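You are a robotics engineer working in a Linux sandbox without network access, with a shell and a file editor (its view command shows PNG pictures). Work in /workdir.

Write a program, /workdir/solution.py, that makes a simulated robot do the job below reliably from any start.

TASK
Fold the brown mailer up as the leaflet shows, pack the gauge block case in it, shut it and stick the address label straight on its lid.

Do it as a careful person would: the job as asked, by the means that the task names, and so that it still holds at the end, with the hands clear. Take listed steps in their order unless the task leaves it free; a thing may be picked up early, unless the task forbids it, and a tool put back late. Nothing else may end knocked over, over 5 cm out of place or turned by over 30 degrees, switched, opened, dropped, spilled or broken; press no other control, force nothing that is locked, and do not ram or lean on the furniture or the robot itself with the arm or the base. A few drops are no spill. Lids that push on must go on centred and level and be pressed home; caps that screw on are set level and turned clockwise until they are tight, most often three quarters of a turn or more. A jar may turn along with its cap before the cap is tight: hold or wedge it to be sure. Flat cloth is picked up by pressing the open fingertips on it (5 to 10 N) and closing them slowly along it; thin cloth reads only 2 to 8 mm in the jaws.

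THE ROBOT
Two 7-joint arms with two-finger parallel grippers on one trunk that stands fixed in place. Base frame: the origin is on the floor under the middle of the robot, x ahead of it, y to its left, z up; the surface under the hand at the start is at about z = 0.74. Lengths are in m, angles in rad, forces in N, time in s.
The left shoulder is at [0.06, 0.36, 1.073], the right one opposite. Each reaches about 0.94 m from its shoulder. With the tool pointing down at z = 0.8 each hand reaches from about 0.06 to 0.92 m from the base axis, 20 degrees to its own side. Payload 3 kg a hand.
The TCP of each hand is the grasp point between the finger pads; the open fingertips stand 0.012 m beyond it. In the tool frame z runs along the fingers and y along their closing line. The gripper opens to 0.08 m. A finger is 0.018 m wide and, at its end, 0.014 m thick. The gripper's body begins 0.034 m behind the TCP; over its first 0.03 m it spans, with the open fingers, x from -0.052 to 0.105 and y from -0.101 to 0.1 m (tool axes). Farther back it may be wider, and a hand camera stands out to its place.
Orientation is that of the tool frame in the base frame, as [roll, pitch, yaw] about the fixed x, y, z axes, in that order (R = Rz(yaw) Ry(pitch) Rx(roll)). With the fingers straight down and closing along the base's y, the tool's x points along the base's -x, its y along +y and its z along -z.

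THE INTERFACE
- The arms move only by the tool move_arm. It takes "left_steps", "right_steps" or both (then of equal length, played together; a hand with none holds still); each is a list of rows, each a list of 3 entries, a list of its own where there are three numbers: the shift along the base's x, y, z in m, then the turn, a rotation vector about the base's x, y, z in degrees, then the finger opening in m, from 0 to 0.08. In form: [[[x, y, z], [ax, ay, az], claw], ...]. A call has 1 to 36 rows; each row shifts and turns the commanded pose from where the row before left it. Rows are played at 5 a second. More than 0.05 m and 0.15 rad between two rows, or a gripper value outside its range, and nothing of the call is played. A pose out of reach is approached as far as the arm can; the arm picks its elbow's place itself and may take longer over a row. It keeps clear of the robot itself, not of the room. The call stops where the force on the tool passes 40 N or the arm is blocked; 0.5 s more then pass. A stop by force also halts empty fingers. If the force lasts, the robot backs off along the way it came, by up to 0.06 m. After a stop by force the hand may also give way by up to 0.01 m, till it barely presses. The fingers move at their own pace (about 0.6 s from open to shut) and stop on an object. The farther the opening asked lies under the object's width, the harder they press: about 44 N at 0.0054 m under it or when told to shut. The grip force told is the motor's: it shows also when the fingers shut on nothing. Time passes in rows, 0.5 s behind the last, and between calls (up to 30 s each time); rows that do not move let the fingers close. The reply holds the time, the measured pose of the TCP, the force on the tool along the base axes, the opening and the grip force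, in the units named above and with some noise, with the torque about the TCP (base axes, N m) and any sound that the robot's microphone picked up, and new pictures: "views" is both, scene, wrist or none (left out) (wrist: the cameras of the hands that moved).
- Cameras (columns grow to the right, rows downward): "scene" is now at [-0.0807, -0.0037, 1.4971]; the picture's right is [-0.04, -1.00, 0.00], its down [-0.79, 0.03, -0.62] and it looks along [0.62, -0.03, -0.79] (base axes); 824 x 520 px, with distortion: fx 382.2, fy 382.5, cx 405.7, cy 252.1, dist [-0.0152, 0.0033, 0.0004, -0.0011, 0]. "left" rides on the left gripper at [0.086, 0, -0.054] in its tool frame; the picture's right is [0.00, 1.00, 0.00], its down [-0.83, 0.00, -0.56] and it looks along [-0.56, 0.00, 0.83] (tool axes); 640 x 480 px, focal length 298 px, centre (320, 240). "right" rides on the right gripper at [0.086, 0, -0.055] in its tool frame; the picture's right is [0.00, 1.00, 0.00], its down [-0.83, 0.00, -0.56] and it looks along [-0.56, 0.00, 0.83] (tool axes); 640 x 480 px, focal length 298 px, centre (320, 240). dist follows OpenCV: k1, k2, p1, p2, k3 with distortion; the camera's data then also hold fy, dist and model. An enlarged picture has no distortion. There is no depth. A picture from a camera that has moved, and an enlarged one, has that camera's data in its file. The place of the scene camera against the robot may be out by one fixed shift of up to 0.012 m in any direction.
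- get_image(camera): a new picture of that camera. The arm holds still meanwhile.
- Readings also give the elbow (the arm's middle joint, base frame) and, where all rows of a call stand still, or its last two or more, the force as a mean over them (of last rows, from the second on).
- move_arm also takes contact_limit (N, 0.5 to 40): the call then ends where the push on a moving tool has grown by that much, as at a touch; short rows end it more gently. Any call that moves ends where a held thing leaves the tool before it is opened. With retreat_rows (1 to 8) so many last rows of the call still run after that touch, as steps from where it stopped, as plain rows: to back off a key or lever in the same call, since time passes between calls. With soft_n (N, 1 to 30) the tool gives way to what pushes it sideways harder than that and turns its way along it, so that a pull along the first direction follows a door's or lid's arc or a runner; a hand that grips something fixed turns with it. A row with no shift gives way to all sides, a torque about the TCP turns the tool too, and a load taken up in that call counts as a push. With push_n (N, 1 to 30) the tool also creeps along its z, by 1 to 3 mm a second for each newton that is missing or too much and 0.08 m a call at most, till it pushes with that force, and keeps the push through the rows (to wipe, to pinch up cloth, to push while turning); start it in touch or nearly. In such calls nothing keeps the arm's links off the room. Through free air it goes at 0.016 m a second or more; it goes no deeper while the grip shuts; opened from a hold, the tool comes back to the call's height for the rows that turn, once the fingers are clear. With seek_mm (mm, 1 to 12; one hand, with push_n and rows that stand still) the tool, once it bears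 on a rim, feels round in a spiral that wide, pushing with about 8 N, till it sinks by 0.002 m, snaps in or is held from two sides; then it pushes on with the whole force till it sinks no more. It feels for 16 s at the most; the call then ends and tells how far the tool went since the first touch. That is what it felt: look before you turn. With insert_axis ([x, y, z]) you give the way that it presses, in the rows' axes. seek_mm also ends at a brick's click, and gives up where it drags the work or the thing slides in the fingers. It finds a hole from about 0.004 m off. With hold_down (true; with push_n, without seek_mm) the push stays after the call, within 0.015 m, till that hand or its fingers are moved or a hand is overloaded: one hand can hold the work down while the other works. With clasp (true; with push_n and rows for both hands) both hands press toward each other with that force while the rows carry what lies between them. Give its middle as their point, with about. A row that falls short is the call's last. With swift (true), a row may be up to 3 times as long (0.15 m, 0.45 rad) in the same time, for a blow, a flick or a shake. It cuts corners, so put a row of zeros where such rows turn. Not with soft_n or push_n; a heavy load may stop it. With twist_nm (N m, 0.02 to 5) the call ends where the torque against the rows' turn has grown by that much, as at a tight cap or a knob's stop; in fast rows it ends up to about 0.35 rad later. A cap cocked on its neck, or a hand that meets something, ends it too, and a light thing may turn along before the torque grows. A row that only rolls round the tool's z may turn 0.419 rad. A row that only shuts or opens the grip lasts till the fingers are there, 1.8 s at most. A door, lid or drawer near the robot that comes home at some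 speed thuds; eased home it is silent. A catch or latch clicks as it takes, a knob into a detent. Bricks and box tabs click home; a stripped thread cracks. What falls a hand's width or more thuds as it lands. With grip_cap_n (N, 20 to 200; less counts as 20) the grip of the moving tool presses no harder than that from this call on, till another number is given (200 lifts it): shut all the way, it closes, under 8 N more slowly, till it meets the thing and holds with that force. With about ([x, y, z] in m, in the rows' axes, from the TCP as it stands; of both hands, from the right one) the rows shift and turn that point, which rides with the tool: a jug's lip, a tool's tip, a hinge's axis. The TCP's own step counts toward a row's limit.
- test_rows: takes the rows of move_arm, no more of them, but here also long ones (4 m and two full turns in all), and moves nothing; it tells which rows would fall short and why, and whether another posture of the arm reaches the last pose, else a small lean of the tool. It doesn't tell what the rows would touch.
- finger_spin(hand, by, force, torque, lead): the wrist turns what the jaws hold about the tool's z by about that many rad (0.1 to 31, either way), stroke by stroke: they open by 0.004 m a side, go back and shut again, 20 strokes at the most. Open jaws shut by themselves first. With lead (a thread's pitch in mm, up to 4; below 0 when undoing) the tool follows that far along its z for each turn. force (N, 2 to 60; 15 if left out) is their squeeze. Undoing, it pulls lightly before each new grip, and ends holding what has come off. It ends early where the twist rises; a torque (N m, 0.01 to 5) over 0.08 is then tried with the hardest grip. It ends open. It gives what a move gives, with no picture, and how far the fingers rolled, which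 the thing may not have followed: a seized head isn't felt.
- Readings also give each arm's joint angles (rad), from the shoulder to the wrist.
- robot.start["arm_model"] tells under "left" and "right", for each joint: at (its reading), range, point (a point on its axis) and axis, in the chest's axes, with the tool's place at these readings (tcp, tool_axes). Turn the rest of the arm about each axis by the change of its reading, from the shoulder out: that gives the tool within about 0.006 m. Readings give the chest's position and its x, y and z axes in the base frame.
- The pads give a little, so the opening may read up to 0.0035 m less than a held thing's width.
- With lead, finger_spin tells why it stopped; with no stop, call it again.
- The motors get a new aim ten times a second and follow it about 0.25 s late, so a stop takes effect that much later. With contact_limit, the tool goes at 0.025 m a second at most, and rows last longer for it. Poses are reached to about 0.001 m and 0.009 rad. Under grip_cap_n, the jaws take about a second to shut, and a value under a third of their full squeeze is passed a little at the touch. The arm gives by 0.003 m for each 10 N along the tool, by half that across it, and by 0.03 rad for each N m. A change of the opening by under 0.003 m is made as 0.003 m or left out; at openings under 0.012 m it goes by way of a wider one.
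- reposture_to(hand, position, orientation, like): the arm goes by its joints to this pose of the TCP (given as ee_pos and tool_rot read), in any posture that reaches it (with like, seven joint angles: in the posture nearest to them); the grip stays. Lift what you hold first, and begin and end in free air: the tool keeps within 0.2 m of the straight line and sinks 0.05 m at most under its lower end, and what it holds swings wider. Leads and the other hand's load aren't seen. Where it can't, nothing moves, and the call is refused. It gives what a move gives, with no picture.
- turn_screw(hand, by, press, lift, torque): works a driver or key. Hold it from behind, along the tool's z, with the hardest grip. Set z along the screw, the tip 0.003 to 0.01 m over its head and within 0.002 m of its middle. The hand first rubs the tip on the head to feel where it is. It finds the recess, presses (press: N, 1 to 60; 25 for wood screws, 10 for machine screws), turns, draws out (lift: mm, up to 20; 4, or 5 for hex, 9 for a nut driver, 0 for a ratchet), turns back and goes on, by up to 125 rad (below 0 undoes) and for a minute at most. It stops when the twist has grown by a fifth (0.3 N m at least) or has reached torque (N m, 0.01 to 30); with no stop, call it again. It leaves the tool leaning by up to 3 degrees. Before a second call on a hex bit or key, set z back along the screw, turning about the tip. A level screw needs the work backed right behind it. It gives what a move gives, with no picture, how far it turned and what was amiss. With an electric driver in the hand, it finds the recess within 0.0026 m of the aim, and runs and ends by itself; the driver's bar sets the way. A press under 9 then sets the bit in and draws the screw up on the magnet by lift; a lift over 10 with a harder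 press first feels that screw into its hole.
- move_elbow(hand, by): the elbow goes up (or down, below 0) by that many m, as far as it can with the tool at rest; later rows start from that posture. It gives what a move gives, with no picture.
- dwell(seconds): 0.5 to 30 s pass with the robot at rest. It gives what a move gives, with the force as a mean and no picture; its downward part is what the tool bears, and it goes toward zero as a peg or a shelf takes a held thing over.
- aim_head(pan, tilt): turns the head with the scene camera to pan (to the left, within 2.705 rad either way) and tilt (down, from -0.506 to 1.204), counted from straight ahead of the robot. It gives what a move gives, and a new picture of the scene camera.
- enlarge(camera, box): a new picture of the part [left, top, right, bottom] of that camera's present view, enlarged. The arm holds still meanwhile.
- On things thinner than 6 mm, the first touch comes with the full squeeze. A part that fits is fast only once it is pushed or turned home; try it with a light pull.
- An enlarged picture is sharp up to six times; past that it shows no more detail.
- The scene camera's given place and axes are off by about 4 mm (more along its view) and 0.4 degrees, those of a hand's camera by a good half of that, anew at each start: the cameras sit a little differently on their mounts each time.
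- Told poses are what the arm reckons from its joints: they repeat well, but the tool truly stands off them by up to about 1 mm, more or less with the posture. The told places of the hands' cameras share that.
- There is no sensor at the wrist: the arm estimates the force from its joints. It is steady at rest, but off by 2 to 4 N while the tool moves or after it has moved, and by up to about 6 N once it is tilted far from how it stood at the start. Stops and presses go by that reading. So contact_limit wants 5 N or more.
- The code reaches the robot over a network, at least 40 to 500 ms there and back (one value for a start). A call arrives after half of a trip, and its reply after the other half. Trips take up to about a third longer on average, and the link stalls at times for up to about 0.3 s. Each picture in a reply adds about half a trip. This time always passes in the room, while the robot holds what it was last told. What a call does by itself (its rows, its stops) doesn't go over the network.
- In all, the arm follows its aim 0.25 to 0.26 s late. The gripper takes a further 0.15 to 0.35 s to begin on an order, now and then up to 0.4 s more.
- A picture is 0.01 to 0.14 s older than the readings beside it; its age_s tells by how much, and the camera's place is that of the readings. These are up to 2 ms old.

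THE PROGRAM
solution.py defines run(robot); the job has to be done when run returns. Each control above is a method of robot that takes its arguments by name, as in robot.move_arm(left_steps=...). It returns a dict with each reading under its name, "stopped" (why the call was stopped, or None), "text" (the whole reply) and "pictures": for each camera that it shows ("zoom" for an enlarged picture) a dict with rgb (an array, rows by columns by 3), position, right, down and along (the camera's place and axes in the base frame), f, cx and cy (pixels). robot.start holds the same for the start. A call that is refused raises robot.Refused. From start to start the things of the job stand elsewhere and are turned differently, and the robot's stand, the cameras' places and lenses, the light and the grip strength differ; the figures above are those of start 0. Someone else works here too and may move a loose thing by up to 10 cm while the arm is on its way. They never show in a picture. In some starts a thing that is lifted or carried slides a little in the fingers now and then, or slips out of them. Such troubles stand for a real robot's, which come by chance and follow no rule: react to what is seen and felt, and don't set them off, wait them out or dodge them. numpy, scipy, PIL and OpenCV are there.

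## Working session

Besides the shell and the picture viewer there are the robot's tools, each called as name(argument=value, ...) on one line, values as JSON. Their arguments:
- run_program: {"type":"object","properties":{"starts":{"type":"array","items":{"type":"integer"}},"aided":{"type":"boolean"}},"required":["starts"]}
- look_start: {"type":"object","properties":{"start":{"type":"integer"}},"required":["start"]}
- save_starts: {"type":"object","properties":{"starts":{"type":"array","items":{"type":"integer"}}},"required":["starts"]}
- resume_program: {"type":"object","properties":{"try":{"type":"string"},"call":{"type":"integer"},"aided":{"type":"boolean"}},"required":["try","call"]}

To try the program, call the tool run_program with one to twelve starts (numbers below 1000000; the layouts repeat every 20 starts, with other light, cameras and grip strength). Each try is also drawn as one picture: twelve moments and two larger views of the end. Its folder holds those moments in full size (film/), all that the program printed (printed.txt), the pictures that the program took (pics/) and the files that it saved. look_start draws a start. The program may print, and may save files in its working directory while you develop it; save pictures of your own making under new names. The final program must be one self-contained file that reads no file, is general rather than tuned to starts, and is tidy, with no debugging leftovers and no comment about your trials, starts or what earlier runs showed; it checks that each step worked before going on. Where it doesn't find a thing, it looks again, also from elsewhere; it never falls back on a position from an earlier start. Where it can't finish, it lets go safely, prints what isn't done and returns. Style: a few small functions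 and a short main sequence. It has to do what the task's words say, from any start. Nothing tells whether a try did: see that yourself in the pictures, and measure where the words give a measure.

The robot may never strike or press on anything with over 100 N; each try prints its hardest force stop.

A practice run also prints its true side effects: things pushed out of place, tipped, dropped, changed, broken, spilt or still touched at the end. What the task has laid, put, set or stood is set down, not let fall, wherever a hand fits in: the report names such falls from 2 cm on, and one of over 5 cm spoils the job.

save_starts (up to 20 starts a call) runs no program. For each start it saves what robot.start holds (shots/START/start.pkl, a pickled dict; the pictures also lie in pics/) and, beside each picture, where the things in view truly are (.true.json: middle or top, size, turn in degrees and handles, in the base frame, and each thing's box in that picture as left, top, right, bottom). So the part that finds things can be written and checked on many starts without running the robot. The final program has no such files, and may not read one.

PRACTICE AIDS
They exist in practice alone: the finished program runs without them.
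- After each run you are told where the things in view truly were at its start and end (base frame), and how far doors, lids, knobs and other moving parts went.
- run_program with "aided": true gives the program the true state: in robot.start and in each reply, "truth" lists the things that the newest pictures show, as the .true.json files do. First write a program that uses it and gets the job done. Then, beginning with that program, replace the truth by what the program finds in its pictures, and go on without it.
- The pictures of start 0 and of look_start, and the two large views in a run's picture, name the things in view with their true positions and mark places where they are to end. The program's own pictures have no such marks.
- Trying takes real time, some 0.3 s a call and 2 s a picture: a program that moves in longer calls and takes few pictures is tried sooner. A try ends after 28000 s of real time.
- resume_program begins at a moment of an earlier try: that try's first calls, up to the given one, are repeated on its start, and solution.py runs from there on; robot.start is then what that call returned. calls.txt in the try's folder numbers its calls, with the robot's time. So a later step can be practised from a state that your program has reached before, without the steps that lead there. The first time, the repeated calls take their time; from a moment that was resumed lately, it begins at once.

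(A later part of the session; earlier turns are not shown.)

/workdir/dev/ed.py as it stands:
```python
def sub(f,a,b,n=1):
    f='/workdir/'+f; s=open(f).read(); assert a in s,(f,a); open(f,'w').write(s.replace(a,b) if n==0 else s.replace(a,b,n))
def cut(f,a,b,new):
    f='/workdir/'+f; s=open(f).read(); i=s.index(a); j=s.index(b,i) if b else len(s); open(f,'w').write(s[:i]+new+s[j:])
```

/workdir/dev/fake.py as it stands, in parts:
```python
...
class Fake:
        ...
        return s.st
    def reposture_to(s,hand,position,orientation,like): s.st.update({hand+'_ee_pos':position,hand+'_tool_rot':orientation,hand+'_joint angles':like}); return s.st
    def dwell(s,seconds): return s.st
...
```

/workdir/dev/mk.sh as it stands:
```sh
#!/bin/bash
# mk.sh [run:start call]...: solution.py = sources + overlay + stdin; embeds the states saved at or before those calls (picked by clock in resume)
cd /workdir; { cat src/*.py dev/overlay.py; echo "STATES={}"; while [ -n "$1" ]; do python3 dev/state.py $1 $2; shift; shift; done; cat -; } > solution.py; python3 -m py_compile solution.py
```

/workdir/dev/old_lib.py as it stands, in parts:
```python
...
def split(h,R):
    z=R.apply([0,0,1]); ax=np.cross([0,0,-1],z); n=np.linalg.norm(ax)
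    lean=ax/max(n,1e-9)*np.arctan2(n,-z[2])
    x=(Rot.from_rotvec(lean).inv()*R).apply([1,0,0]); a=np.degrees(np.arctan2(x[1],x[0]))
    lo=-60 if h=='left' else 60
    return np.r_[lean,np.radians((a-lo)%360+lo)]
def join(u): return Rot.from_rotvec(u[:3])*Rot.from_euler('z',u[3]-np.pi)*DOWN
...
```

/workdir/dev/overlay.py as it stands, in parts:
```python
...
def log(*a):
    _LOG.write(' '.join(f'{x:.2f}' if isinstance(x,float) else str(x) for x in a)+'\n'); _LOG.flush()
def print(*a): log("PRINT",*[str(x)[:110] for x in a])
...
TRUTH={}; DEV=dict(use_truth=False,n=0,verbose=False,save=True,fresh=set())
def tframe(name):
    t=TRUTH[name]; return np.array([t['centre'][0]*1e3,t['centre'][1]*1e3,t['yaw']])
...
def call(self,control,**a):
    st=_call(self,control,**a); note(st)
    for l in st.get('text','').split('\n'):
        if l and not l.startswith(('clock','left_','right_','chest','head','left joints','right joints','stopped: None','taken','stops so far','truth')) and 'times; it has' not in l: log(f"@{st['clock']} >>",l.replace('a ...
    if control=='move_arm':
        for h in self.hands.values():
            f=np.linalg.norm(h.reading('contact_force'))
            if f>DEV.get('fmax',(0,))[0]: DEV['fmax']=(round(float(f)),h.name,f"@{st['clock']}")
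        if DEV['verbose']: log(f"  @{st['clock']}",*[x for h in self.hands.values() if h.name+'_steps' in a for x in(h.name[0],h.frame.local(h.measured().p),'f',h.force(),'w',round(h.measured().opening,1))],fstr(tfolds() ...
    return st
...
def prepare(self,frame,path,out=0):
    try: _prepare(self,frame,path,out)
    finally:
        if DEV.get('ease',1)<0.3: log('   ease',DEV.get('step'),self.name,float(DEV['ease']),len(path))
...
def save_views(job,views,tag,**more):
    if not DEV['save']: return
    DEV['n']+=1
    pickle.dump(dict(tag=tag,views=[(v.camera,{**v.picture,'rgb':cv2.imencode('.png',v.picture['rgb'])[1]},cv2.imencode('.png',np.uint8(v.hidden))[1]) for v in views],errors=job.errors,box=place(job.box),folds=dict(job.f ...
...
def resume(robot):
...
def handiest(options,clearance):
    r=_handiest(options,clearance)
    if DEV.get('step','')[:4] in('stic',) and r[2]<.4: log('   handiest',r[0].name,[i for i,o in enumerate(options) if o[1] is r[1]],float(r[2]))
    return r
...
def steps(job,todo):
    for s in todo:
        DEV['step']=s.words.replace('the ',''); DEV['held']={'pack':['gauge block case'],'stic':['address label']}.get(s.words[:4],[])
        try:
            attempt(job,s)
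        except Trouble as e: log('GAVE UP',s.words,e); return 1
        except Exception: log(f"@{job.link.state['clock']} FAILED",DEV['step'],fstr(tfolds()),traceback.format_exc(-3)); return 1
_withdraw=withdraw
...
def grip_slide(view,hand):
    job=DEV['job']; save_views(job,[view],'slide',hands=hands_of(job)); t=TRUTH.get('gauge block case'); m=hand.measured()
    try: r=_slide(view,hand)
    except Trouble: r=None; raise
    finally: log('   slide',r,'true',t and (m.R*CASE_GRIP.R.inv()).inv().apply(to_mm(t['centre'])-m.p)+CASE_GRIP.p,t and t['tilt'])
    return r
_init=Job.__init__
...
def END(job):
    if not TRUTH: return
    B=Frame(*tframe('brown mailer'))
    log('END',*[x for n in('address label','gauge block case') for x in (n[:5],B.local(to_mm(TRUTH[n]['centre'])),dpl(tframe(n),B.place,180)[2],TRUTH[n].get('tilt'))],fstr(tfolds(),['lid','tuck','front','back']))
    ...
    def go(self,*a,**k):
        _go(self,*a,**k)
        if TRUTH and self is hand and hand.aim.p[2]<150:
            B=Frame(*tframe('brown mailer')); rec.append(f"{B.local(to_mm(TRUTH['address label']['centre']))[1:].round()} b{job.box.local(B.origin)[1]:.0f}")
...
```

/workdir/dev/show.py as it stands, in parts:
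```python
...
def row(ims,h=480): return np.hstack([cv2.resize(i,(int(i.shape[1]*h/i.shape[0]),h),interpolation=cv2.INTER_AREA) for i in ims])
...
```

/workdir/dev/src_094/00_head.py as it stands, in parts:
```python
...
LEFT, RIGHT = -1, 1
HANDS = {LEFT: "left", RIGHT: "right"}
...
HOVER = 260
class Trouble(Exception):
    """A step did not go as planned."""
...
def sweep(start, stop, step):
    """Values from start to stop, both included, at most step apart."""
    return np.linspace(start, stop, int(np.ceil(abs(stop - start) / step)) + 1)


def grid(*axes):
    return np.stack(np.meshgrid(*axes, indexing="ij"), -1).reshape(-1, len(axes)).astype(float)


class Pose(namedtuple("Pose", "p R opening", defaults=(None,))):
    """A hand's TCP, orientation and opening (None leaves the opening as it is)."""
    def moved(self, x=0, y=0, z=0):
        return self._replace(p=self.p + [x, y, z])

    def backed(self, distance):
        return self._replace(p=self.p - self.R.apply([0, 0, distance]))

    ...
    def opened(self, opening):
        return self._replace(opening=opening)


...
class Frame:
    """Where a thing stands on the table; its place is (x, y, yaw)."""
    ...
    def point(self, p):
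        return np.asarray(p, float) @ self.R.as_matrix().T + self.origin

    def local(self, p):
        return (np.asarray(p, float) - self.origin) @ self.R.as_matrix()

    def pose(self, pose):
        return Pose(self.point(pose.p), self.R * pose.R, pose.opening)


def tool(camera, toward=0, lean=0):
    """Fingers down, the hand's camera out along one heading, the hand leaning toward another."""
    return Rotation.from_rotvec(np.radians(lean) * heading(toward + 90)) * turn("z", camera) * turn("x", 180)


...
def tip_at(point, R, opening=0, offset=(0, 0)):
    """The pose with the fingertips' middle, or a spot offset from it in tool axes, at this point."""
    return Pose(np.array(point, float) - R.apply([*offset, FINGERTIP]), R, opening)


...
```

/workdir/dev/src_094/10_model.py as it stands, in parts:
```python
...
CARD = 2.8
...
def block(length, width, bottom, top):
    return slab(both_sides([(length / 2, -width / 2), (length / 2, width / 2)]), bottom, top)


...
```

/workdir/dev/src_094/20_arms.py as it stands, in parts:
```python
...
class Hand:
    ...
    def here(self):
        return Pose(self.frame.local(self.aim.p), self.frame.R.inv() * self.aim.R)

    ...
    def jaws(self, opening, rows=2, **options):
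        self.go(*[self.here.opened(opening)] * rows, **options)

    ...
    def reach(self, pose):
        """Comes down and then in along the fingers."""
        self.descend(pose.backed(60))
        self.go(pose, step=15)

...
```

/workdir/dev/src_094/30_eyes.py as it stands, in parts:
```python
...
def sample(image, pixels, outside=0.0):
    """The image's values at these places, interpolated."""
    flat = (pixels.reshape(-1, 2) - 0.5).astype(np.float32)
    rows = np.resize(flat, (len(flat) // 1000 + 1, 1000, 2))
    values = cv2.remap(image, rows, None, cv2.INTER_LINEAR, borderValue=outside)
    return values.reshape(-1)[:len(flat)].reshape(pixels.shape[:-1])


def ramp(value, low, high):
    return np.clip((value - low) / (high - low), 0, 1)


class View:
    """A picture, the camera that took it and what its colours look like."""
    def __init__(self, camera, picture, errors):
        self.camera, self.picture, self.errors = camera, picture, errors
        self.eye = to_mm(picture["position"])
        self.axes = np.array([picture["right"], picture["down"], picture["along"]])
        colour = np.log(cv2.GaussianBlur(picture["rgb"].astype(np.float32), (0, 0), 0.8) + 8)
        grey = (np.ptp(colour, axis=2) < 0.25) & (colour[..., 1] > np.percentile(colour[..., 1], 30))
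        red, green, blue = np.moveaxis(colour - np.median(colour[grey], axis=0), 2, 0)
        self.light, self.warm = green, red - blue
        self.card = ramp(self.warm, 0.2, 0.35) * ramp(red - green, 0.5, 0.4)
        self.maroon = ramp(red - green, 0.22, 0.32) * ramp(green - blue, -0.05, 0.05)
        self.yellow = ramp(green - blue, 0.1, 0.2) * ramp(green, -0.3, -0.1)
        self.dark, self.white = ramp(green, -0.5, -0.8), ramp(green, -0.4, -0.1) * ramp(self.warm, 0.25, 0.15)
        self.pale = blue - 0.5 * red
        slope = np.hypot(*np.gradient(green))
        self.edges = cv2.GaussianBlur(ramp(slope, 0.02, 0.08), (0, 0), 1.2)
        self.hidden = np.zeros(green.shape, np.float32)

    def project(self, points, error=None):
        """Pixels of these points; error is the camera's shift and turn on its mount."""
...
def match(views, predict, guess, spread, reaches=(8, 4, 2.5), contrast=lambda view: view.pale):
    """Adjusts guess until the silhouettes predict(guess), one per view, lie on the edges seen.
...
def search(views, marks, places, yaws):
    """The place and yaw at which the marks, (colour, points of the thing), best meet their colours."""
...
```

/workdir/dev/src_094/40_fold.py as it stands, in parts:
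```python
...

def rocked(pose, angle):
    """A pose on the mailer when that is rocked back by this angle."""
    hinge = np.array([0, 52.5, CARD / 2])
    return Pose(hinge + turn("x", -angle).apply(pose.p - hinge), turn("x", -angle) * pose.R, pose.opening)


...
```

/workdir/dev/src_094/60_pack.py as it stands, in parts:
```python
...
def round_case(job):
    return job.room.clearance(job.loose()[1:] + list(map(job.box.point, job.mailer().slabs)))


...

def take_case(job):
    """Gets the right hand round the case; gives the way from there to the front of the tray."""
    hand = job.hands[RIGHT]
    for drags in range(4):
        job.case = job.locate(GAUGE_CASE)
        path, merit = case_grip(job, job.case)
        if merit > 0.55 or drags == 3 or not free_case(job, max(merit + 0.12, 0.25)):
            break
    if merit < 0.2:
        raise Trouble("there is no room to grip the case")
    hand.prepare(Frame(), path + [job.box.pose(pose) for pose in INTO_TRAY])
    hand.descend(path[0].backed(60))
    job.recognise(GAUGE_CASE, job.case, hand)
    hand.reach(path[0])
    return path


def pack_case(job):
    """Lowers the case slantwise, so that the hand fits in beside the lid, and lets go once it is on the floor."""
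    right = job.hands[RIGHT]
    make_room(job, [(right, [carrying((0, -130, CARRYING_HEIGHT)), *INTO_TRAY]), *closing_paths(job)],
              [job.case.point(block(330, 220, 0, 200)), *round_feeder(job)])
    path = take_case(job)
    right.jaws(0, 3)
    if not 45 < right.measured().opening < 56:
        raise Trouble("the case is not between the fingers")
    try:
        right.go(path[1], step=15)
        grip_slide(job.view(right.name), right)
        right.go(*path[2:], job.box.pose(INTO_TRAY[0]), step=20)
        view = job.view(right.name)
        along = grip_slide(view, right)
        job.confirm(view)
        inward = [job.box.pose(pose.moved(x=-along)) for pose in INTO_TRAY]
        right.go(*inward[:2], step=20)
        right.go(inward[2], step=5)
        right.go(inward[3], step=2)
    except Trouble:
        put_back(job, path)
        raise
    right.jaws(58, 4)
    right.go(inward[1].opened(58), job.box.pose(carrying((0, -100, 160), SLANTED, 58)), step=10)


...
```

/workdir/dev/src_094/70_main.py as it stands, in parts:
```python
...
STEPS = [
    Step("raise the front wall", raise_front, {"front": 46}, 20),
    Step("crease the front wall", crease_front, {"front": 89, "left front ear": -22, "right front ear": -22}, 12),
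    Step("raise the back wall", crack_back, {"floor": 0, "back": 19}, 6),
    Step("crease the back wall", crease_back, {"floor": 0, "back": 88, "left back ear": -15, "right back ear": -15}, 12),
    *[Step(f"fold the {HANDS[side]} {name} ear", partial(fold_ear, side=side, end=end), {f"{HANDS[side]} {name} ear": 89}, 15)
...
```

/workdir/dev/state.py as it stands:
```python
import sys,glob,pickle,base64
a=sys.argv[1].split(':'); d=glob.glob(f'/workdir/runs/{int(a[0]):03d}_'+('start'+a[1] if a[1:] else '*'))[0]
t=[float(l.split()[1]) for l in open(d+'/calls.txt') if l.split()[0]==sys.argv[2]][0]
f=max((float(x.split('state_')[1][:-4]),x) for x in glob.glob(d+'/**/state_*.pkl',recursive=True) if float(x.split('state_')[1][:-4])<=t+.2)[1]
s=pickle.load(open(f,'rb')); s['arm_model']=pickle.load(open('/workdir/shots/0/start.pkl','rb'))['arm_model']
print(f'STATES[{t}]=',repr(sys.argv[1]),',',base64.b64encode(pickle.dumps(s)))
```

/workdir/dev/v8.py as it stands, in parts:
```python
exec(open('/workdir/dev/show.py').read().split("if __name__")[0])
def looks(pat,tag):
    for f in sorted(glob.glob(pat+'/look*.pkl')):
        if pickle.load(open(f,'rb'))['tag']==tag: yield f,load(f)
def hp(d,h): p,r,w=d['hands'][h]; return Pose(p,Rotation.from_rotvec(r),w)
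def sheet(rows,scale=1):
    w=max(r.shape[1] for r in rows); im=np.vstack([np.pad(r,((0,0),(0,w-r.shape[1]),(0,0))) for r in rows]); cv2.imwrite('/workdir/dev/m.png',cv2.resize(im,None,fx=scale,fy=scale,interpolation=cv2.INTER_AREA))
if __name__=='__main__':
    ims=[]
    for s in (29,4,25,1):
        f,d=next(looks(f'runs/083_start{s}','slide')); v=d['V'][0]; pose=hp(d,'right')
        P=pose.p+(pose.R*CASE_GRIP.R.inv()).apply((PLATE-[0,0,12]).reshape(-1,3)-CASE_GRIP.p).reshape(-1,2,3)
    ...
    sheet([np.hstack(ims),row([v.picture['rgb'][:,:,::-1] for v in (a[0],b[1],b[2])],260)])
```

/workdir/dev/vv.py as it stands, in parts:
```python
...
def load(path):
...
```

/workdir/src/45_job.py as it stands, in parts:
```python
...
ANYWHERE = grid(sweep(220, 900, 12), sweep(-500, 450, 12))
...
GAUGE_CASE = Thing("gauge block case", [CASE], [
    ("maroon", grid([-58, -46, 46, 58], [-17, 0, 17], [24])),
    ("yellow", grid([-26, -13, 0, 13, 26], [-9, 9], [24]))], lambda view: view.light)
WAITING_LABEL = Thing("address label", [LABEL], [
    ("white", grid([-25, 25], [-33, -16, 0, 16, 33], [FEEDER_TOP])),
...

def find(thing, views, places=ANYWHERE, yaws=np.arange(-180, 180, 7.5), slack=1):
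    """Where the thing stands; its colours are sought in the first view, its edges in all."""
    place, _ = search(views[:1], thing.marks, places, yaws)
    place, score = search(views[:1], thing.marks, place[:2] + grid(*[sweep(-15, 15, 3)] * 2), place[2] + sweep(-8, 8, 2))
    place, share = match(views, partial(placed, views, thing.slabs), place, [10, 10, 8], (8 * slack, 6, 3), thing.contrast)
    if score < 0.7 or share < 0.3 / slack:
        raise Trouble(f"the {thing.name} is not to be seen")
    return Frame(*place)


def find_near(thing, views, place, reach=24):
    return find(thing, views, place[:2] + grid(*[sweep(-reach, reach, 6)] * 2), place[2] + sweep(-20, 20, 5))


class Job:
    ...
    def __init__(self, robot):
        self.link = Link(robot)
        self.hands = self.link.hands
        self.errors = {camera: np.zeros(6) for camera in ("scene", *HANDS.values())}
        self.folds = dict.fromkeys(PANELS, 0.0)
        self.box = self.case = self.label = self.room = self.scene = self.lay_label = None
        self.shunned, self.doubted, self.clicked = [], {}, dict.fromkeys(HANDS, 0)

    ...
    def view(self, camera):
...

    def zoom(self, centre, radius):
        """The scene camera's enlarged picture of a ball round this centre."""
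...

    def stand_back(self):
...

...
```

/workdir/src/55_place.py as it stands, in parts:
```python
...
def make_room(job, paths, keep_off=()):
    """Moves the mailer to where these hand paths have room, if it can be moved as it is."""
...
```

```bash
cd /workdir; grep -n " 1231\.2\| 123[0-9]\.\| 12[4-9][0-9]\." runs/095_start127/calls.txt | cut -d: -f2- | tr '\n' ';' | sed 's/ s / /g; s/move_arm/m/g; s/reposture_to/R/g'; dev/mk.sh 95:137 685 <<'E'
def run(robot):
    job=resume(robot); job.stand_back(); c=Frame(*tframe('gauge block case')); log(TRUTH['gauge block case'])
    V=[job.zoom(c.origin,170)]; h=job.hands[RIGHT]
    for cam,y in ((90,0),(270,0),(0,0),(180,0)):
        with suppress(Trouble):
            p=Pose(np.array([0,y,200.]),tool(cam),80); h.prepare(c,[p]); h.go(p); V.append(job.view('right'))
    save_views(job,V,'edge')
E
```

```text
643 1231.2 R;644 1231.4 enlarge;645 1231.8 get_image;646 1232.2 get_image;647 1236.3 m;648 1238.5 R;649 1239.5 m;650 1242.0 R;651 1242.2 get_image;652 1242.8 enlarge;653 1245.6 m;654 1248.7 R;655 1250.3 m;656 1250.5 get_image;657 1252.0 m;658 1254.2 m;659 1255.7 m;660 1257.4 m;661 1261.4 m;662 1263.5 m;663 1264.5 m;664 1265.5 R;665 1266.5 m;666 1268.7 R;667 1269.7 m;668 1272.2 R;669 1274.5 m;670 1274.7 get_image;671 1276.0 m;672 1281.2 m;673 1284.3 m;674 1286.0 m;675 1289.2 m;676 1291.1 m;677 1292.1 m;678 1294.4 R;679 1295.4 m;680 1296.3 R;681 1296.5 enlarge;682 1297.0 get_image;683 1297.4 get_image;684 1299.3 enlarge;685 1299.7 enlarge;
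```

resume_program(try="095_start137", call=685, aided=true)

```text
start 137: the program ran to its end; ended at 1424 s after 25 calls; force stops 0; side effects: none; picture: runs/096_start137/film.png
truly, at the start (base frame, m): brown mailer middle [0.42, -0.059, 0.741], turned -81.0 degrees; gauge block case middle [0.6, -0.234, 0.752], turned 111.0 degrees; brown mailer inside top [0.424, -0.058, 0.743], turned -81.0 degrees; address label middle [0.492, 0.256, 0.815], turned -119.0 degrees; label feeder middle [0.53, 0.236, 0.777], turned -119.0 degrees; triangle plug gauge middle [0.536, -0.407, 0.786], turned -90.0 degrees; large round plug gauge middle [0.592, -0.407, 0.786], turned -90.0 degrees; brown mailer left lid wing middle [0.557, 0.058, 0.741], turned to 0.0 degrees (shut 90.0, open 0.0); small round plug gauge middle [0.48, -0.407, 0.786], turned -90.0 degrees; brown mailer right back ear middle [0.511, -0.154, 0.741], turned to 0.0 degrees (shut 90.0, open 0.0); brown mailer right lid wing middle [0.586, -0.129, 0.741], turned to 0.0 degrees (shut 90.0, open 0.0); brown mailer left back ear middle [0.478, 0.059, 0.741], turned to 0.0 degrees (shut 90.0, open 0.0); brown mailer right inner wall middle [0.445, -0.225, 0.741], turned to 0.0 degrees (shut 90.0, open 0.0); brown mailer right wall top middle [0.441, -0.198, 0.741], turned to 0.0 degrees (shut 90.0, open 0.0); brown mailer right outer wall middle [0.437, -0.171, 0.741], turned to -0.0 degrees (shut 90.0, open 0.0); brown mailer left inner wall middle [0.394, 0.107, 0.741], turned to 0.0 degrees (shut 90.0, open 0.0)
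truly, at the end (base frame, m): brown mailer middle [0.46, 0.01, 0.741], turned -80.0 degrees; gauge block case middle [0.553, -0.156, 0.766], turned 95.0 degrees; brown mailer inside top [0.464, 0.011, 0.743], turned -80.0 degrees; address label middle [0.492, 0.256, 0.815], turned -119.0 degrees; brown mailer right lid wing middle [0.508, -0.058, 0.843], turned to 93.4 degrees (shut 90.0, open 0.0); brown mailer tuck flap middle [0.512, 0.019, 0.913], turned to 0.7 degrees (shut 90.0, open 0.0); brown mailer right wall top middle [0.475, -0.074, 0.791], turned to 81.1 degrees (shut 90.0, open 0.0); brown mailer lid middle [0.512, 0.019, 0.841], turned to 0.0 degrees (shut 90.0, open 0.0); brown mailer right outer wall middle [0.476, -0.077, 0.766], turned to 89.5 degrees (shut 90.0, open 0.0); brown mailer right inner wall middle [0.474, -0.07, 0.768], turned to 98.0 degrees (shut 90.0, open 0.0); brown mailer right front ear middle [0.446, -0.079, 0.765], turned to 89.4 degrees (shut 90.0, open 0.0); brown mailer back wall middle [0.512, 0.019, 0.766], turned to 89.8 degrees (shut 90.0, open 0.0); brown mailer front wall middle [0.408, 0.001, 0.766], turned to 89.8 degrees (shut 90.0, open 0.0); brown mailer left lid wing middle [0.481, 0.092, 0.843], turned to 90.3 degrees (shut 90.0, open 0.0); triangle plug gauge middle [0.536, -0.407, 0.786], turned -90.0 degrees; large round plug gauge middle [0.592, -0.407, 0.786], turned -90.0 degrees
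truly, parts that move: brown mailer left lid wing turns from 90 (shut) to 0 (open) degrees: 0 at the start, 0 to 153.1 on the way, 90.3 at the end; brown mailer right back ear turns from 90 (shut) to 0 (open) degrees: 0 at the start, -27.8 to 151.3 on the way, 89.4 at the end; brown mailer right lid wing turns from 90 (shut) to 0 (open) degrees: 0 at the start, 0 to 158.2 on the way, 93.4 at the end; brown mailer left back ear turns from 90 (shut) to 0 (open) degrees: 0 at the start, -27.8 to 149.6 on the way, 89.4 at the end; brown mailer right inner wall turns from 90 (shut) to 0 (open) degrees: 0 at the start, 0 to 108.6 on the way, 98 at the end; brown mailer right wall top turns from 90 (shut) to 0 (open) degrees: 0 at the start, 0 to 81.5 on the way, 81.1 at the end; brown mailer right outer wall turns from 90 (shut) to 0 (open) degrees: -0 at the start, -0.1 to 90.1 on the way, 89.5 at the end; brown mailer left inner wall turns from 90 (shut) to 0 (open) degrees: 0 at the start, 0 to 130.4 on the way, 92.7 at the end
```

```bash
cd /workdir; cat runs/096_start137/log.txt | cut -c1-300; cat dev/show.py | head -30; cat > dev/v20.py <<'E'
exec(open('/workdir/dev/v8.py').read().split("if __name__=='__main__':\n    ims")[0])
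f,d=next(looks('runs/096_start137','edge'))
ims=[v.picture['rgb'][:,:,::-1] for v in d['V']]
sheet([row(ims[:3],330),row(ims[3:],330)])
E
python3 dev/v20.py
```

```text
{'name': 'gauge block case', 'centre': [0.553, -0.156, 0.766], 'size': [0.135, 0.052, 0.024], 'yaw': 95.0, 'tilt': 90, 'foot_top_z': [0.74, 0.792]}
# show.py look.pkl [out]: three views with the true shape drawn
exec(open('/workdir/dev/vv.py').read())
def draw(v,slabs,col=(0,255,0),img=None):
    img=v.picture['rgb'][:,:,::-1].copy() if img is None else img
    for s in slabs:
        px=v.project(s)
        for f in (0,1): cv2.polylines(img,[np.int32(np.clip(px[:,f]-.5,-1e4,1e4)*8)],True,col,1,cv2.LINE_AA,3)
    return img
def row(ims,h=480): return np.hstack([cv2.resize(i,(int(i.shape[1]*h/i.shape[0]),h),interpolation=cv2.INTER_AREA) for i in ims])
if __name__=='__main__':
    rows=[]
    for p in sys.argv[1:]:
        d=load(p); F=Frame(*d['tbox']); S=[F.point(s) for s in mailer_shape(d['tfolds']).values()]
        rows.append(row([v.picture['rgb'][:,:,::-1] for v in d['V']]))
    w=max(r.shape[1] for r in rows)
    cv2.imwrite('/workdir/dev/m.png',np.vstack([np.pad(r,((0,0),(0,w-r.shape[1]),(0,0))) for r in rows]))
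```

View /workdir/dev/m.png

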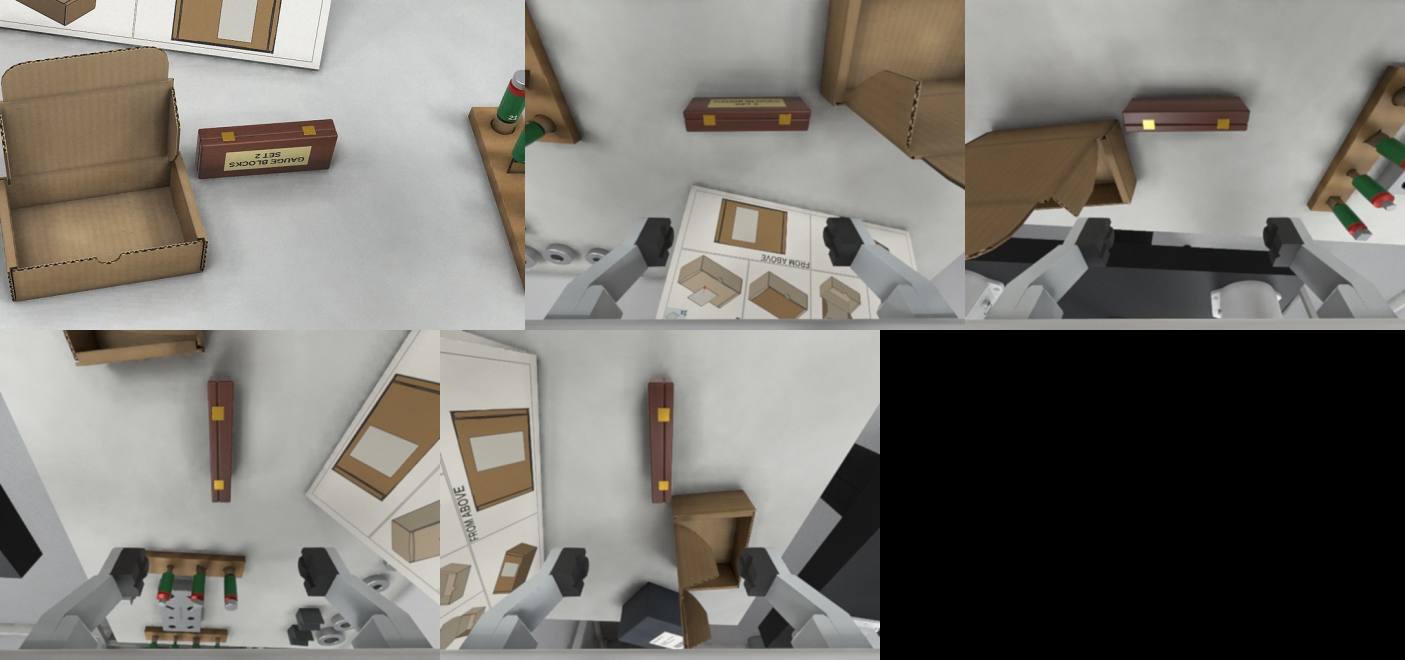

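```bash
cd /workdir; cat dev/vv.py; cat > dev/v21.py <<'E'
exec(open('/workdir/dev/v8.py').read().split("if __name__=='__main__':\n    ims")[0])
View.casing=property(lambda v:np.maximum(v.maroon,v.yellow))
NEW=[("maroon", grid([-58, -46, 46, 58], [-17, 0, 17], [24])),("casing", grid([-26, -13, 0, 13, 26], [-9, 9], [24]))]
ONLY=NEW[:1]
ST=[("maroon", grid([-58,-46, -13, 13,46, 58], [-7, 7], [52]))]
for f in sorted(glob.glob('runs/09[15]_*/look01.pkl')):
    d=load(f); v=d['V'][0]; t=d['truth']['gauge block case']; c=np.array(t['centre'][:2])*1e3
    far=ANYWHERE[np.linalg.norm(ANYWHERE-c,axis=1)>110]; out=[]
    for M in (GAUGE_CASE.marks,NEW,ONLY,ST):
        p,s=search([v],M,ANYWHERE,np.arange(0,180,10)); p2,s2=search([v],M,far,np.arange(0,180,10)); out.append(f'{np.linalg.norm(p[:2]-c):3.0f} {s:.2f}/{s2:.2f}')
    print(f[5:17],' | '.join(out))
E
python3 dev/v21.py
```

```text
import sys,glob,json,pickle,os,time
for f in sorted(glob.glob('/workdir/src/*.py')): exec(open(f).read())
np.set_printoptions(precision=1,suppress=True,linewidth=200)
def pic(path):
    d=json.load(open(path[:-4]+'.json')); d['rgb']=cv2.imread(path)[:,:,::-1].copy(); return d
def load(path):
    d=pickle.load(open(path,'rb')); V=[]
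    for cam,p,hid in d['views']:
        v=View(cam,{**p,'rgb':cv2.imdecode(p['rgb'],1)},d['errors']); v.hidden=np.float32(cv2.imdecode(hid,0)); V.append(v)
    d['V']=V; t=d['truth'].get('brown mailer'); d['tbox']=np.array([t['centre'][0]*1e3,t['centre'][1]*1e3,t['yaw']]) if t else None
    return d
091_start100   5 0.77/0.31 |  28 0.87/0.31 |  16 0.97/0.53 |  54 0.79/0.50
091_start101  12 0.81/0.28 |  20 0.89/0.28 |  12 0.83/0.47 |  54 0.80/0.43
091_start102   6 0.81/0.28 |   6 0.81/0.30 |   6 0.85/0.50 |  38 0.68/0.42
091_start103   8 0.93/0.25 |   8 0.93/0.30 |   8 0.91/0.50 |  37 0.67/0.47
091_start106  15 0.92/0.37 |  15 0.92/0.37 |  15 0.96/0.50 |  42 0.73/0.42
091_start109   9 0.90/0.44 |   9 0.90/0.44 |   9 0.83/0.49 |  40 0.79/0.45
091_start110  15 0.88/0.34 |  15 0.88/0.34 |  15 0.84/0.50 |  32 0.75/0.39
091_start111  16 0.98/0.36 |  16 0.98/0.36 |  16 0.97/0.46 |  53 0.97/0.49
091_start112  26 0.79/0.38 |  38 0.85/0.38 |  16 0.89/0.50 |  59 0.59/0.42
091_start113  11 0.91/0.26 |  19 0.96/0.38 |  19 0.95/0.51 |  52 0.87/0.48
091_start114   8 0.70/0.25 |  28 0.80/0.25 |  28 0.93/0.50 |  64 0.92/0.41
091_start118  15 0.94/0.31 |  15 0.94/0.31 |  15 0.97/0.53 |  39 0.80/0.54
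095_start120  22 0.76/0.31 |  10 0.87/0.37 |  12 0.90/0.61 |  28 0.85/0.48
095_start124  16 0.81/0.25 |  29 0.88/0.26 |  29 0.92/0.50 |  59 0.87/0.40
095_start125  11 0.93/0.28 |  11 0.93/0.28 |   6 0.97/0.50 |  44 0.91/0.40
095_start127  13 0.87/0.37 |  14 0.89/0.37 |  14 0.83/0.46 |  47 0.86/0.42
095_start128  11 0.80/0.24 |  19 0.87/0.27 |  19 0.89/0.48 |  32 0.82/0.42
095_start131   3 0.85/0.29 |   3 0.85/0.34 |  15 0.87/0.59 |  56 0.82/0.45
095_start134  19 0.87/0.43 |  21 0.98/0.43 |  21 0.98/0.51 |  57 0.92/0.40
095_start135  20 0.75/0.29 |  20 0.75/0.29 |  20 0.84/0.50 |  35 0.70/0.41
095_start136  12 0.83/0.30 |   2 0.88/0.32 |   2 0.89/0.50 |  36 0.89/0.44
095_start137   7 0.89/0.25 |   7 0.89/0.30 |   7 0.87/0.50 |  47 0.89/0.47
095_start138   8 0.72/0.27 |  13 0.83/0.30 |   4 0.90/0.55 |  29 0.76/0.48
095_start139  12 0.78/0.31 |  29 0.84/0.33 |  17 0.83/0.48 |  53 0.81/0.45
```

```bash
cd /workdir; grep -n "slack\|\.yellow\|\"yellow\"" src/*.py | cut -c1-140; cat > /tmp/e.py <<'E'
import sys; sys.path.insert(0,'/workdir/dev')
from ed import *
sub('src/30_eyes.py',"self.yellow = ramp(green - blue, 0.1, 0.2) * ramp(green, -0.3, -0.1)","self.plate = np.maximum(ramp(green - blue, 0.1, 0.2) * ramp(green, -0.3, -0.1), 0.6 * self.maroon)")
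sub('src/45_job.py','''    ("yellow", grid([-26, -13, 0, 13, 26], [-9, 9], [24]))], lambda view: view.light)
''','''    ("plate", grid([-26, -13, 0, 13, 26], [-9, 9], [24]))], lambda view: view.light)
CASE_ON_EDGE = GAUGE_CASE._replace(slabs=[block(135, 24, 0, 52)], marks=[
    ("maroon", grid([-62, -50, -13, 13, 50, 62], [-8, 8], [52]))])
''')
cut('src/45_job.py','def find(thing','def find_near','''def seek(thing, views, places, yaws=np.arange(-180, 180, 7.5)):
    """The thing's likeliest place, and how well its colours (in the first view) and its edges (in all) agree there."""
    place, _ = search(views[:1], thing.marks, places, yaws)
    place, score = search(views[:1], thing.marks, place[:2] + grid(*[sweep(-15, 15, 3)] * 2), place[2] + sweep(-8, 8, 2))
    place, share = match(views, partial(placed, views, thing.slabs), place, [10, 10, 8], (8, 6, 3), thing.contrast)
    return Frame(*place), score, share


def find(thing, views, places=ANYWHERE, *yaws):
    frame, score, share = seek(thing, views, places, *yaws)
    if score < 0.7 or share < 0.3:
        raise Trouble(f"the {thing.name} is not to be seen")
    return frame


''')
E
python3 /tmp/e.py; cat > dev/v22.py <<'E'
exec(open('/workdir/dev/v8.py').read().split("if __name__=='__main__':\n    ims")[0])
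f,d=next(looks('runs/096_start137','edge')); V=d['V']; c=np.array([553,-156.])
print('zoom rough',search(V[:1],CASE_ON_EDGE.marks,ANYWHERE,np.arange(0,180,10)))
for v in V[1:]:
    for views in ([v],[v,V[0]]):
        R=[seek(t,views,c+[25,20]+grid(*[sweep(-72,72,6)]*2)) for t in (GAUGE_CASE,CASE_ON_EDGE)]
        F=R[1][0]
        print(len(views),*[f'{r[0].place} {r[1]:.2f} {r[2]:.2f} |' for r in R],[round(float(sample(v.maroon,v.project(F.point(grid([-26,-13,0,13,26],[y],[20,26,32])))).mean()),2) for y in (-12,12)],F.local(v.eye))
for f,d in list(looks('runs/095_*','recognise gauge block case'))[:9]:
    c=np.array(d['truth']['gauge block case']['centre'][:2])*1e3
    R=[seek(t,d['V'],c+[25,20]+grid(*[sweep(-72,72,6)]*2)) for t in (GAUGE_CASE,CASE_ON_EDGE)]
    print(f[9:17],*[f'{r[0].origin[:2]-c} {r[1]:.2f} {r[2]:.2f} |' for r in R])
E
python3 dev/v22.py
```

```text
src/30_eyes.py:28:        self.yellow = ramp(green - blue, 0.1, 0.2) * ramp(green, -0.3, -0.1)
src/45_job.py:7:    ("yellow", grid([-26, -13, 0, 13, 26], [-9, 9], [24]))], lambda view: view.light)
src/45_job.py:17:def find(thing, views, places=ANYWHERE, yaws=np.arange(-180, 180, 7.5), slack=1):
src/45_job.py:21:    place, share = match(views, partial(placed, views, thing.slabs), place, [10, 10, 8], (8 * slack, 6, 3), thing.contrast)
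src/45_job.py:22:    if score < 0.7 or share < 0.3 / slack:
src/70_main.py:3:Step = namedtuple("Step", "words action folds slack check", defaults=({}, 0, lambda job: True))
src/70_main.py:54:        if all(job.folds[name] > angle - step.slack for name, angle in step.folds.items() if angle > 0) and step.check(job
zoom rough (array([ 542.1, -155.6,  100. ]), np.float32(0.98657924))
1 [ 566.9 -144.7  -84.5] 0.63 0.42 | [ 553.5 -155.2  -84.4] 1.00 0.84 | [0.0, 0.99] [ -0.2 -85.9 254.8]
2 [ 568.1 -144.3  -84.4] 0.63 0.34 | [ 553.3 -155.3  -84.5] 1.00 0.70 | [0.0, 0.99] [ -0.2 -85.7 254.8]
1 [ 548.  -164.1  -76.8] 0.49 0.30 | [ 555.8 -154.8  -85.9] 0.90 0.62 | [0.37, 0.2] [  0.5  82.3 255.1]
2 [ 548.4 -162.1  -77.8] 0.49 0.21 | [ 554.1 -155.2  -83.6] 0.90 0.64 | [0.57, 0.4] [  3.7  83.9 255.1]
1 [ 552.7 -160.1  -82.1] 0.49 0.33 | [ 553.5 -154.9   95.5] 0.74 0.84 | [0.88, 0.31] [ 84.9  -1.3 254.3]
2 [ 559.1 -157.4  -74.1] 0.49 0.18 | [ 553.5 -155.2   95.4] 0.74 0.68 | [0.91, 0.27] [ 85.3  -1.3 254.3]
1 [ 552.5 -150.2  107.7] 0.48 0.15 | [ 552.8 -151.2  -84.5] 0.77 0.79 | [0.34, 0.68] [ 91.2  -0.3 255. ]
2 [ 554.1 -157.7  110.1] 0.48 0.18 | [ 553.3 -155.9  -84.5] 0.77 0.68 | [0.34, 0.72] [ 86.5  -0.4 255. ]
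start120 [ 0.3 -2.1] 1.00 0.79 | [-18.  -16.5] 0.59 0.37 |
start120 [ -7.5 -13. ] 0.76 0.69 | [ 9.4 32.3] 0.55 0.36 |
start120 [-0.3  0.6] 0.92 0.72 | [36.  15.5] 0.57 0.12 |
start124 [-1.3 -2.3] 0.88 0.81 | [22.6 38.5] 0.57 0.31 |
start125 [0.5 0.6] 0.96 0.82 | [-35.3  -2.4] 0.58 0.31 |
start125 [0.6 0.5] 0.96 0.83 | [-35.5  -1.5] 0.58 0.31 |
start127 [ 3.6 -2.4] 0.92 0.82 | [-46.9 -16.2] 0.59 0.29 |
start128 [-2.2 -1. ] 0.84 0.89 | [39.4 18. ] 0.50 0.29 |
start131 [-1.4 -0.3] 0.98 0.89 | [28.7 15. ] 0.64 0.37 |
```

```bash
cd /workdir; cat > /tmp/e.py <<'E'
import sys; sys.path.insert(0,'/workdir/dev')
from ed import *
sub('src/40_fold.py','''def rocked(pose, angle):
    """A pose on the mailer when that is rocked back by this angle."""
    hinge = np.array([0, 52.5, CARD / 2])
''','''def rocked(pose, angle, hinge=(0, 52.5, CARD / 2)):
    """A pose on a thing when that is rocked back by this angle."""
''')
sub('src/60_pack.py','''def take_case(job):''','''def case_on_edge(job):
    """Finds a case that has fallen; if it stands on its edge, gives its frame, with its plate facing -y."""
    hand = job.hands[RIGHT]
    job.stand_back()
    rough, _ = search([job.view("scene")], CASE_ON_EDGE.marks, ANYWHERE, np.arange(0, 180, 10))
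    zoom = job.zoom(Frame(*rough).origin, 170)
    hand.prepare(Frame(*rough), [Pose(np.array([0, 40, HOVER]), tool(90), 80)])
    view, places = job.view(hand.name), rough[:2] + grid(*[sweep(-72, 72, 6)] * 2)
    lying, standing = (seek(thing, [view, zoom], places) for thing in (GAUGE_CASE, CASE_ON_EDGE))
    job.case = max(lying, standing, key=lambda fit: fit[1] * fit[2])[0]
    if job.case is standing[0]:
        near = np.sign(job.case.local(view.eye)[1])
        plate_seen = sample(view.plate, view.project(job.case.point(grid(sweep(-26, 26, 4), [12 * near], [20, 26, 32])))).mean() > 0.7
        return Frame(*job.case.place + [0, 0, 180 * (plate_seen == (near > 0))])


def tip_over(job, case):
    """Takes the standing case by its top and leans it over until it lies down with its plate up."""
    grips = [tip_at((x, 0, 34), tool(camera), 56) for x, camera in product((0, -35, 35), (0, 180))]
    hand, path, _ = handiest([(job.hands[RIGHT], [case.pose(rocked(grip, a, (0, 12, 0))) for a in sweep(0, 33, 3)])
                              for grip in grips], round_case(job))
    hand.prepare(Frame(), path)
    hand.reach(path[0])
    hand.jaws(0, 3)
    hand.go(*[pose.moved(z=1).opened(0) for pose in path])
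    hand.jaws(56, 4, yielding=True)
    hand.go(hand.here.backed(60), step=5)


def take_case(job):''')
sub('src/60_pack.py','''    right = job.hands[RIGHT]
    make_room(''','''    right, standing = job.hands[RIGHT], job.fumbled and case_on_edge(job)
    make_room(''')
sub('src/60_pack.py','''    path = take_case(job)
''','''    if standing:
        tip_over(job, standing)
    path = take_case(job)
''')
sub('src/60_pack.py','''    except Trouble:
        put_back''','''    except Trouble:
        job.fumbled = True
        put_back''')
sub('src/45_job.py','self.shunned, self.doubted, self.clicked = [], {}, dict.fromkeys(HANDS, 0)','self.shunned, self.doubted, self.clicked, self.fumbled = [], {}, dict.fromkeys(HANDS, 0), False')
E
python3 /tmp/e.py; cat >> dev/overlay.py <<'E'
_edge=case_on_edge
def case_on_edge(job):
    r=_edge(job); log('   on edge',r and r.place,job.case.place,TRUTH.get('gauge block case')); return r
_tip=tip_over
def tip_over(job,case):
    DEV['verbose']=True; DEV['show']=['lid']
    try: _tip(job,case)
    finally: DEV['verbose']=False; log('   tipped',TRUTH.get('gauge block case'))
E
dev/mk.sh 95:137 685 <<'E'
def run(robot):
    job=resume(robot); job.fumbled=True; steps(job,STEPS[12:14]); _withdraw(job); END(job)
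E
```

```text
(no output)
```

resume_program(try="095_start137", call=685, aided=true)

```text
start 137: the program ran to its end; ended at 2784 s after 672 calls; force stops 1, the hardest at 43 N; side effects: none; picture: runs/097_start137/film.png
truly, at the start (base frame, m): brown mailer middle [0.42, -0.059, 0.741], turned -81.0 degrees; gauge block case middle [0.6, -0.234, 0.752], turned 111.0 degrees; brown mailer inside top [0.424, -0.058, 0.743], turned -81.0 degrees; address label middle [0.492, 0.256, 0.815], turned -119.0 degrees; label feeder middle [0.53, 0.236, 0.777], turned -119.0 degrees; triangle plug gauge middle [0.536, -0.407, 0.786], turned -90.0 degrees; large round plug gauge middle [0.592, -0.407, 0.786], turned -90.0 degrees; brown mailer left lid wing middle [0.557, 0.058, 0.741], turned to 0.0 degrees (shut 90.0, open 0.0); small round plug gauge middle [0.48, -0.407, 0.786], turned -90.0 degrees; brown mailer right back ear middle [0.511, -0.154, 0.741], turned to 0.0 degrees (shut 90.0, open 0.0); brown mailer right lid wing middle [0.586, -0.129, 0.741], turned to 0.0 degrees (shut 90.0, open 0.0); brown mailer left back ear middle [0.478, 0.059, 0.741], turned to 0.0 degrees (shut 90.0, open 0.0); brown mailer right inner wall middle [0.445, -0.225, 0.741], turned to 0.0 degrees (shut 90.0, open 0.0); brown mailer right wall top middle [0.441, -0.198, 0.741], turned to 0.0 degrees (shut 90.0, open 0.0); brown mailer right outer wall middle [0.437, -0.171, 0.741], turned to -0.0 degrees (shut 90.0, open 0.0); brown mailer left inner wall middle [0.394, 0.107, 0.741], turned to 0.0 degrees (shut 90.0, open 0.0)
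truly, at the end (base frame, m): brown mailer middle [0.552, -0.113, 0.741], turned -90.0 degrees; gauge block case middle [0.557, -0.11, 0.755], turned 82.0 degrees; brown mailer inside top [0.556, -0.113, 0.743], turned -90.0 degrees; address label middle [0.492, 0.258, 0.815], turned -117.0 degrees; square plug gauge middle [0.424, -0.407, 0.786], turned -90.0 degrees; small round plug gauge middle [0.48, -0.407, 0.786], turned -90.0 degrees; triangle plug gauge middle [0.536, -0.407, 0.786], turned -90.0 degrees; valve block middle [0.498, -0.562, 0.753], turned -90.0 degrees; gauge holder middle [0.508, -0.407, 0.748], turned -90.0 degrees; large round plug gauge middle [0.592, -0.407, 0.786], turned -90.0 degrees; label feeder middle [0.53, 0.238, 0.777], turned -117.0 degrees; brown mailer right lid wing middle [0.589, -0.19, 0.843], turned to 90.3 degrees (shut 90.0, open 0.0); brown mailer right wall top middle [0.552, -0.199, 0.791], turned to 78.7 degrees (shut 90.0, open 0.0); brown mailer right front ear middle [0.522, -0.199, 0.764], turned to 89.5 degrees (shut 90.0, open 0.0); brown mailer right outer wall middle [0.552, -0.202, 0.766], turned to 89.5 degrees (shut 90.0, open 0.0); brown mailer right inner wall middle [0.552, -0.195, 0.768], turned to 100.3 degrees (shut 90.0, open 0.0)
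truly, parts that move: brown mailer left lid wing turns from 90 (shut) to 0 (open) degrees: 0 at the start, 0 to 90.3 on the way, 89.1 at the end; brown mailer right back ear turns from 90 (shut) to 0 (open) degrees: 0 at the start, 0 to 90.3 on the way, 89.4 at the end; brown mailer right lid wing turns from 90 (shut) to 0 (open) degrees: 0 at the start, 0 to 93.4 on the way, 90.3 at the end; brown mailer left back ear turns from 90 (shut) to 0 (open) degrees: 0 at the start, 0 to 90.1 on the way, 89.4 at the end; brown mailer right inner wall turns from 90 (shut) to 0 (open) degrees: 0 at the start, 0 to 100.3 on the way, 100.3 at the end; brown mailer right wall top turns from 90 (shut) to 0 (open) degrees: 0 at the start, 0 to 81.1 on the way, 78.7 at the end; brown mailer right outer wall turns from 90 (shut) to 0 (open) degrees: -0 at the start, -0 to 90.5 on the way, 89.5 at the end; brown mailer left inner wall turns from 90 (shut) to 0 (open) degrees: 0 at the start, 0 to 96.6 on the way, 96.6 at the end
```

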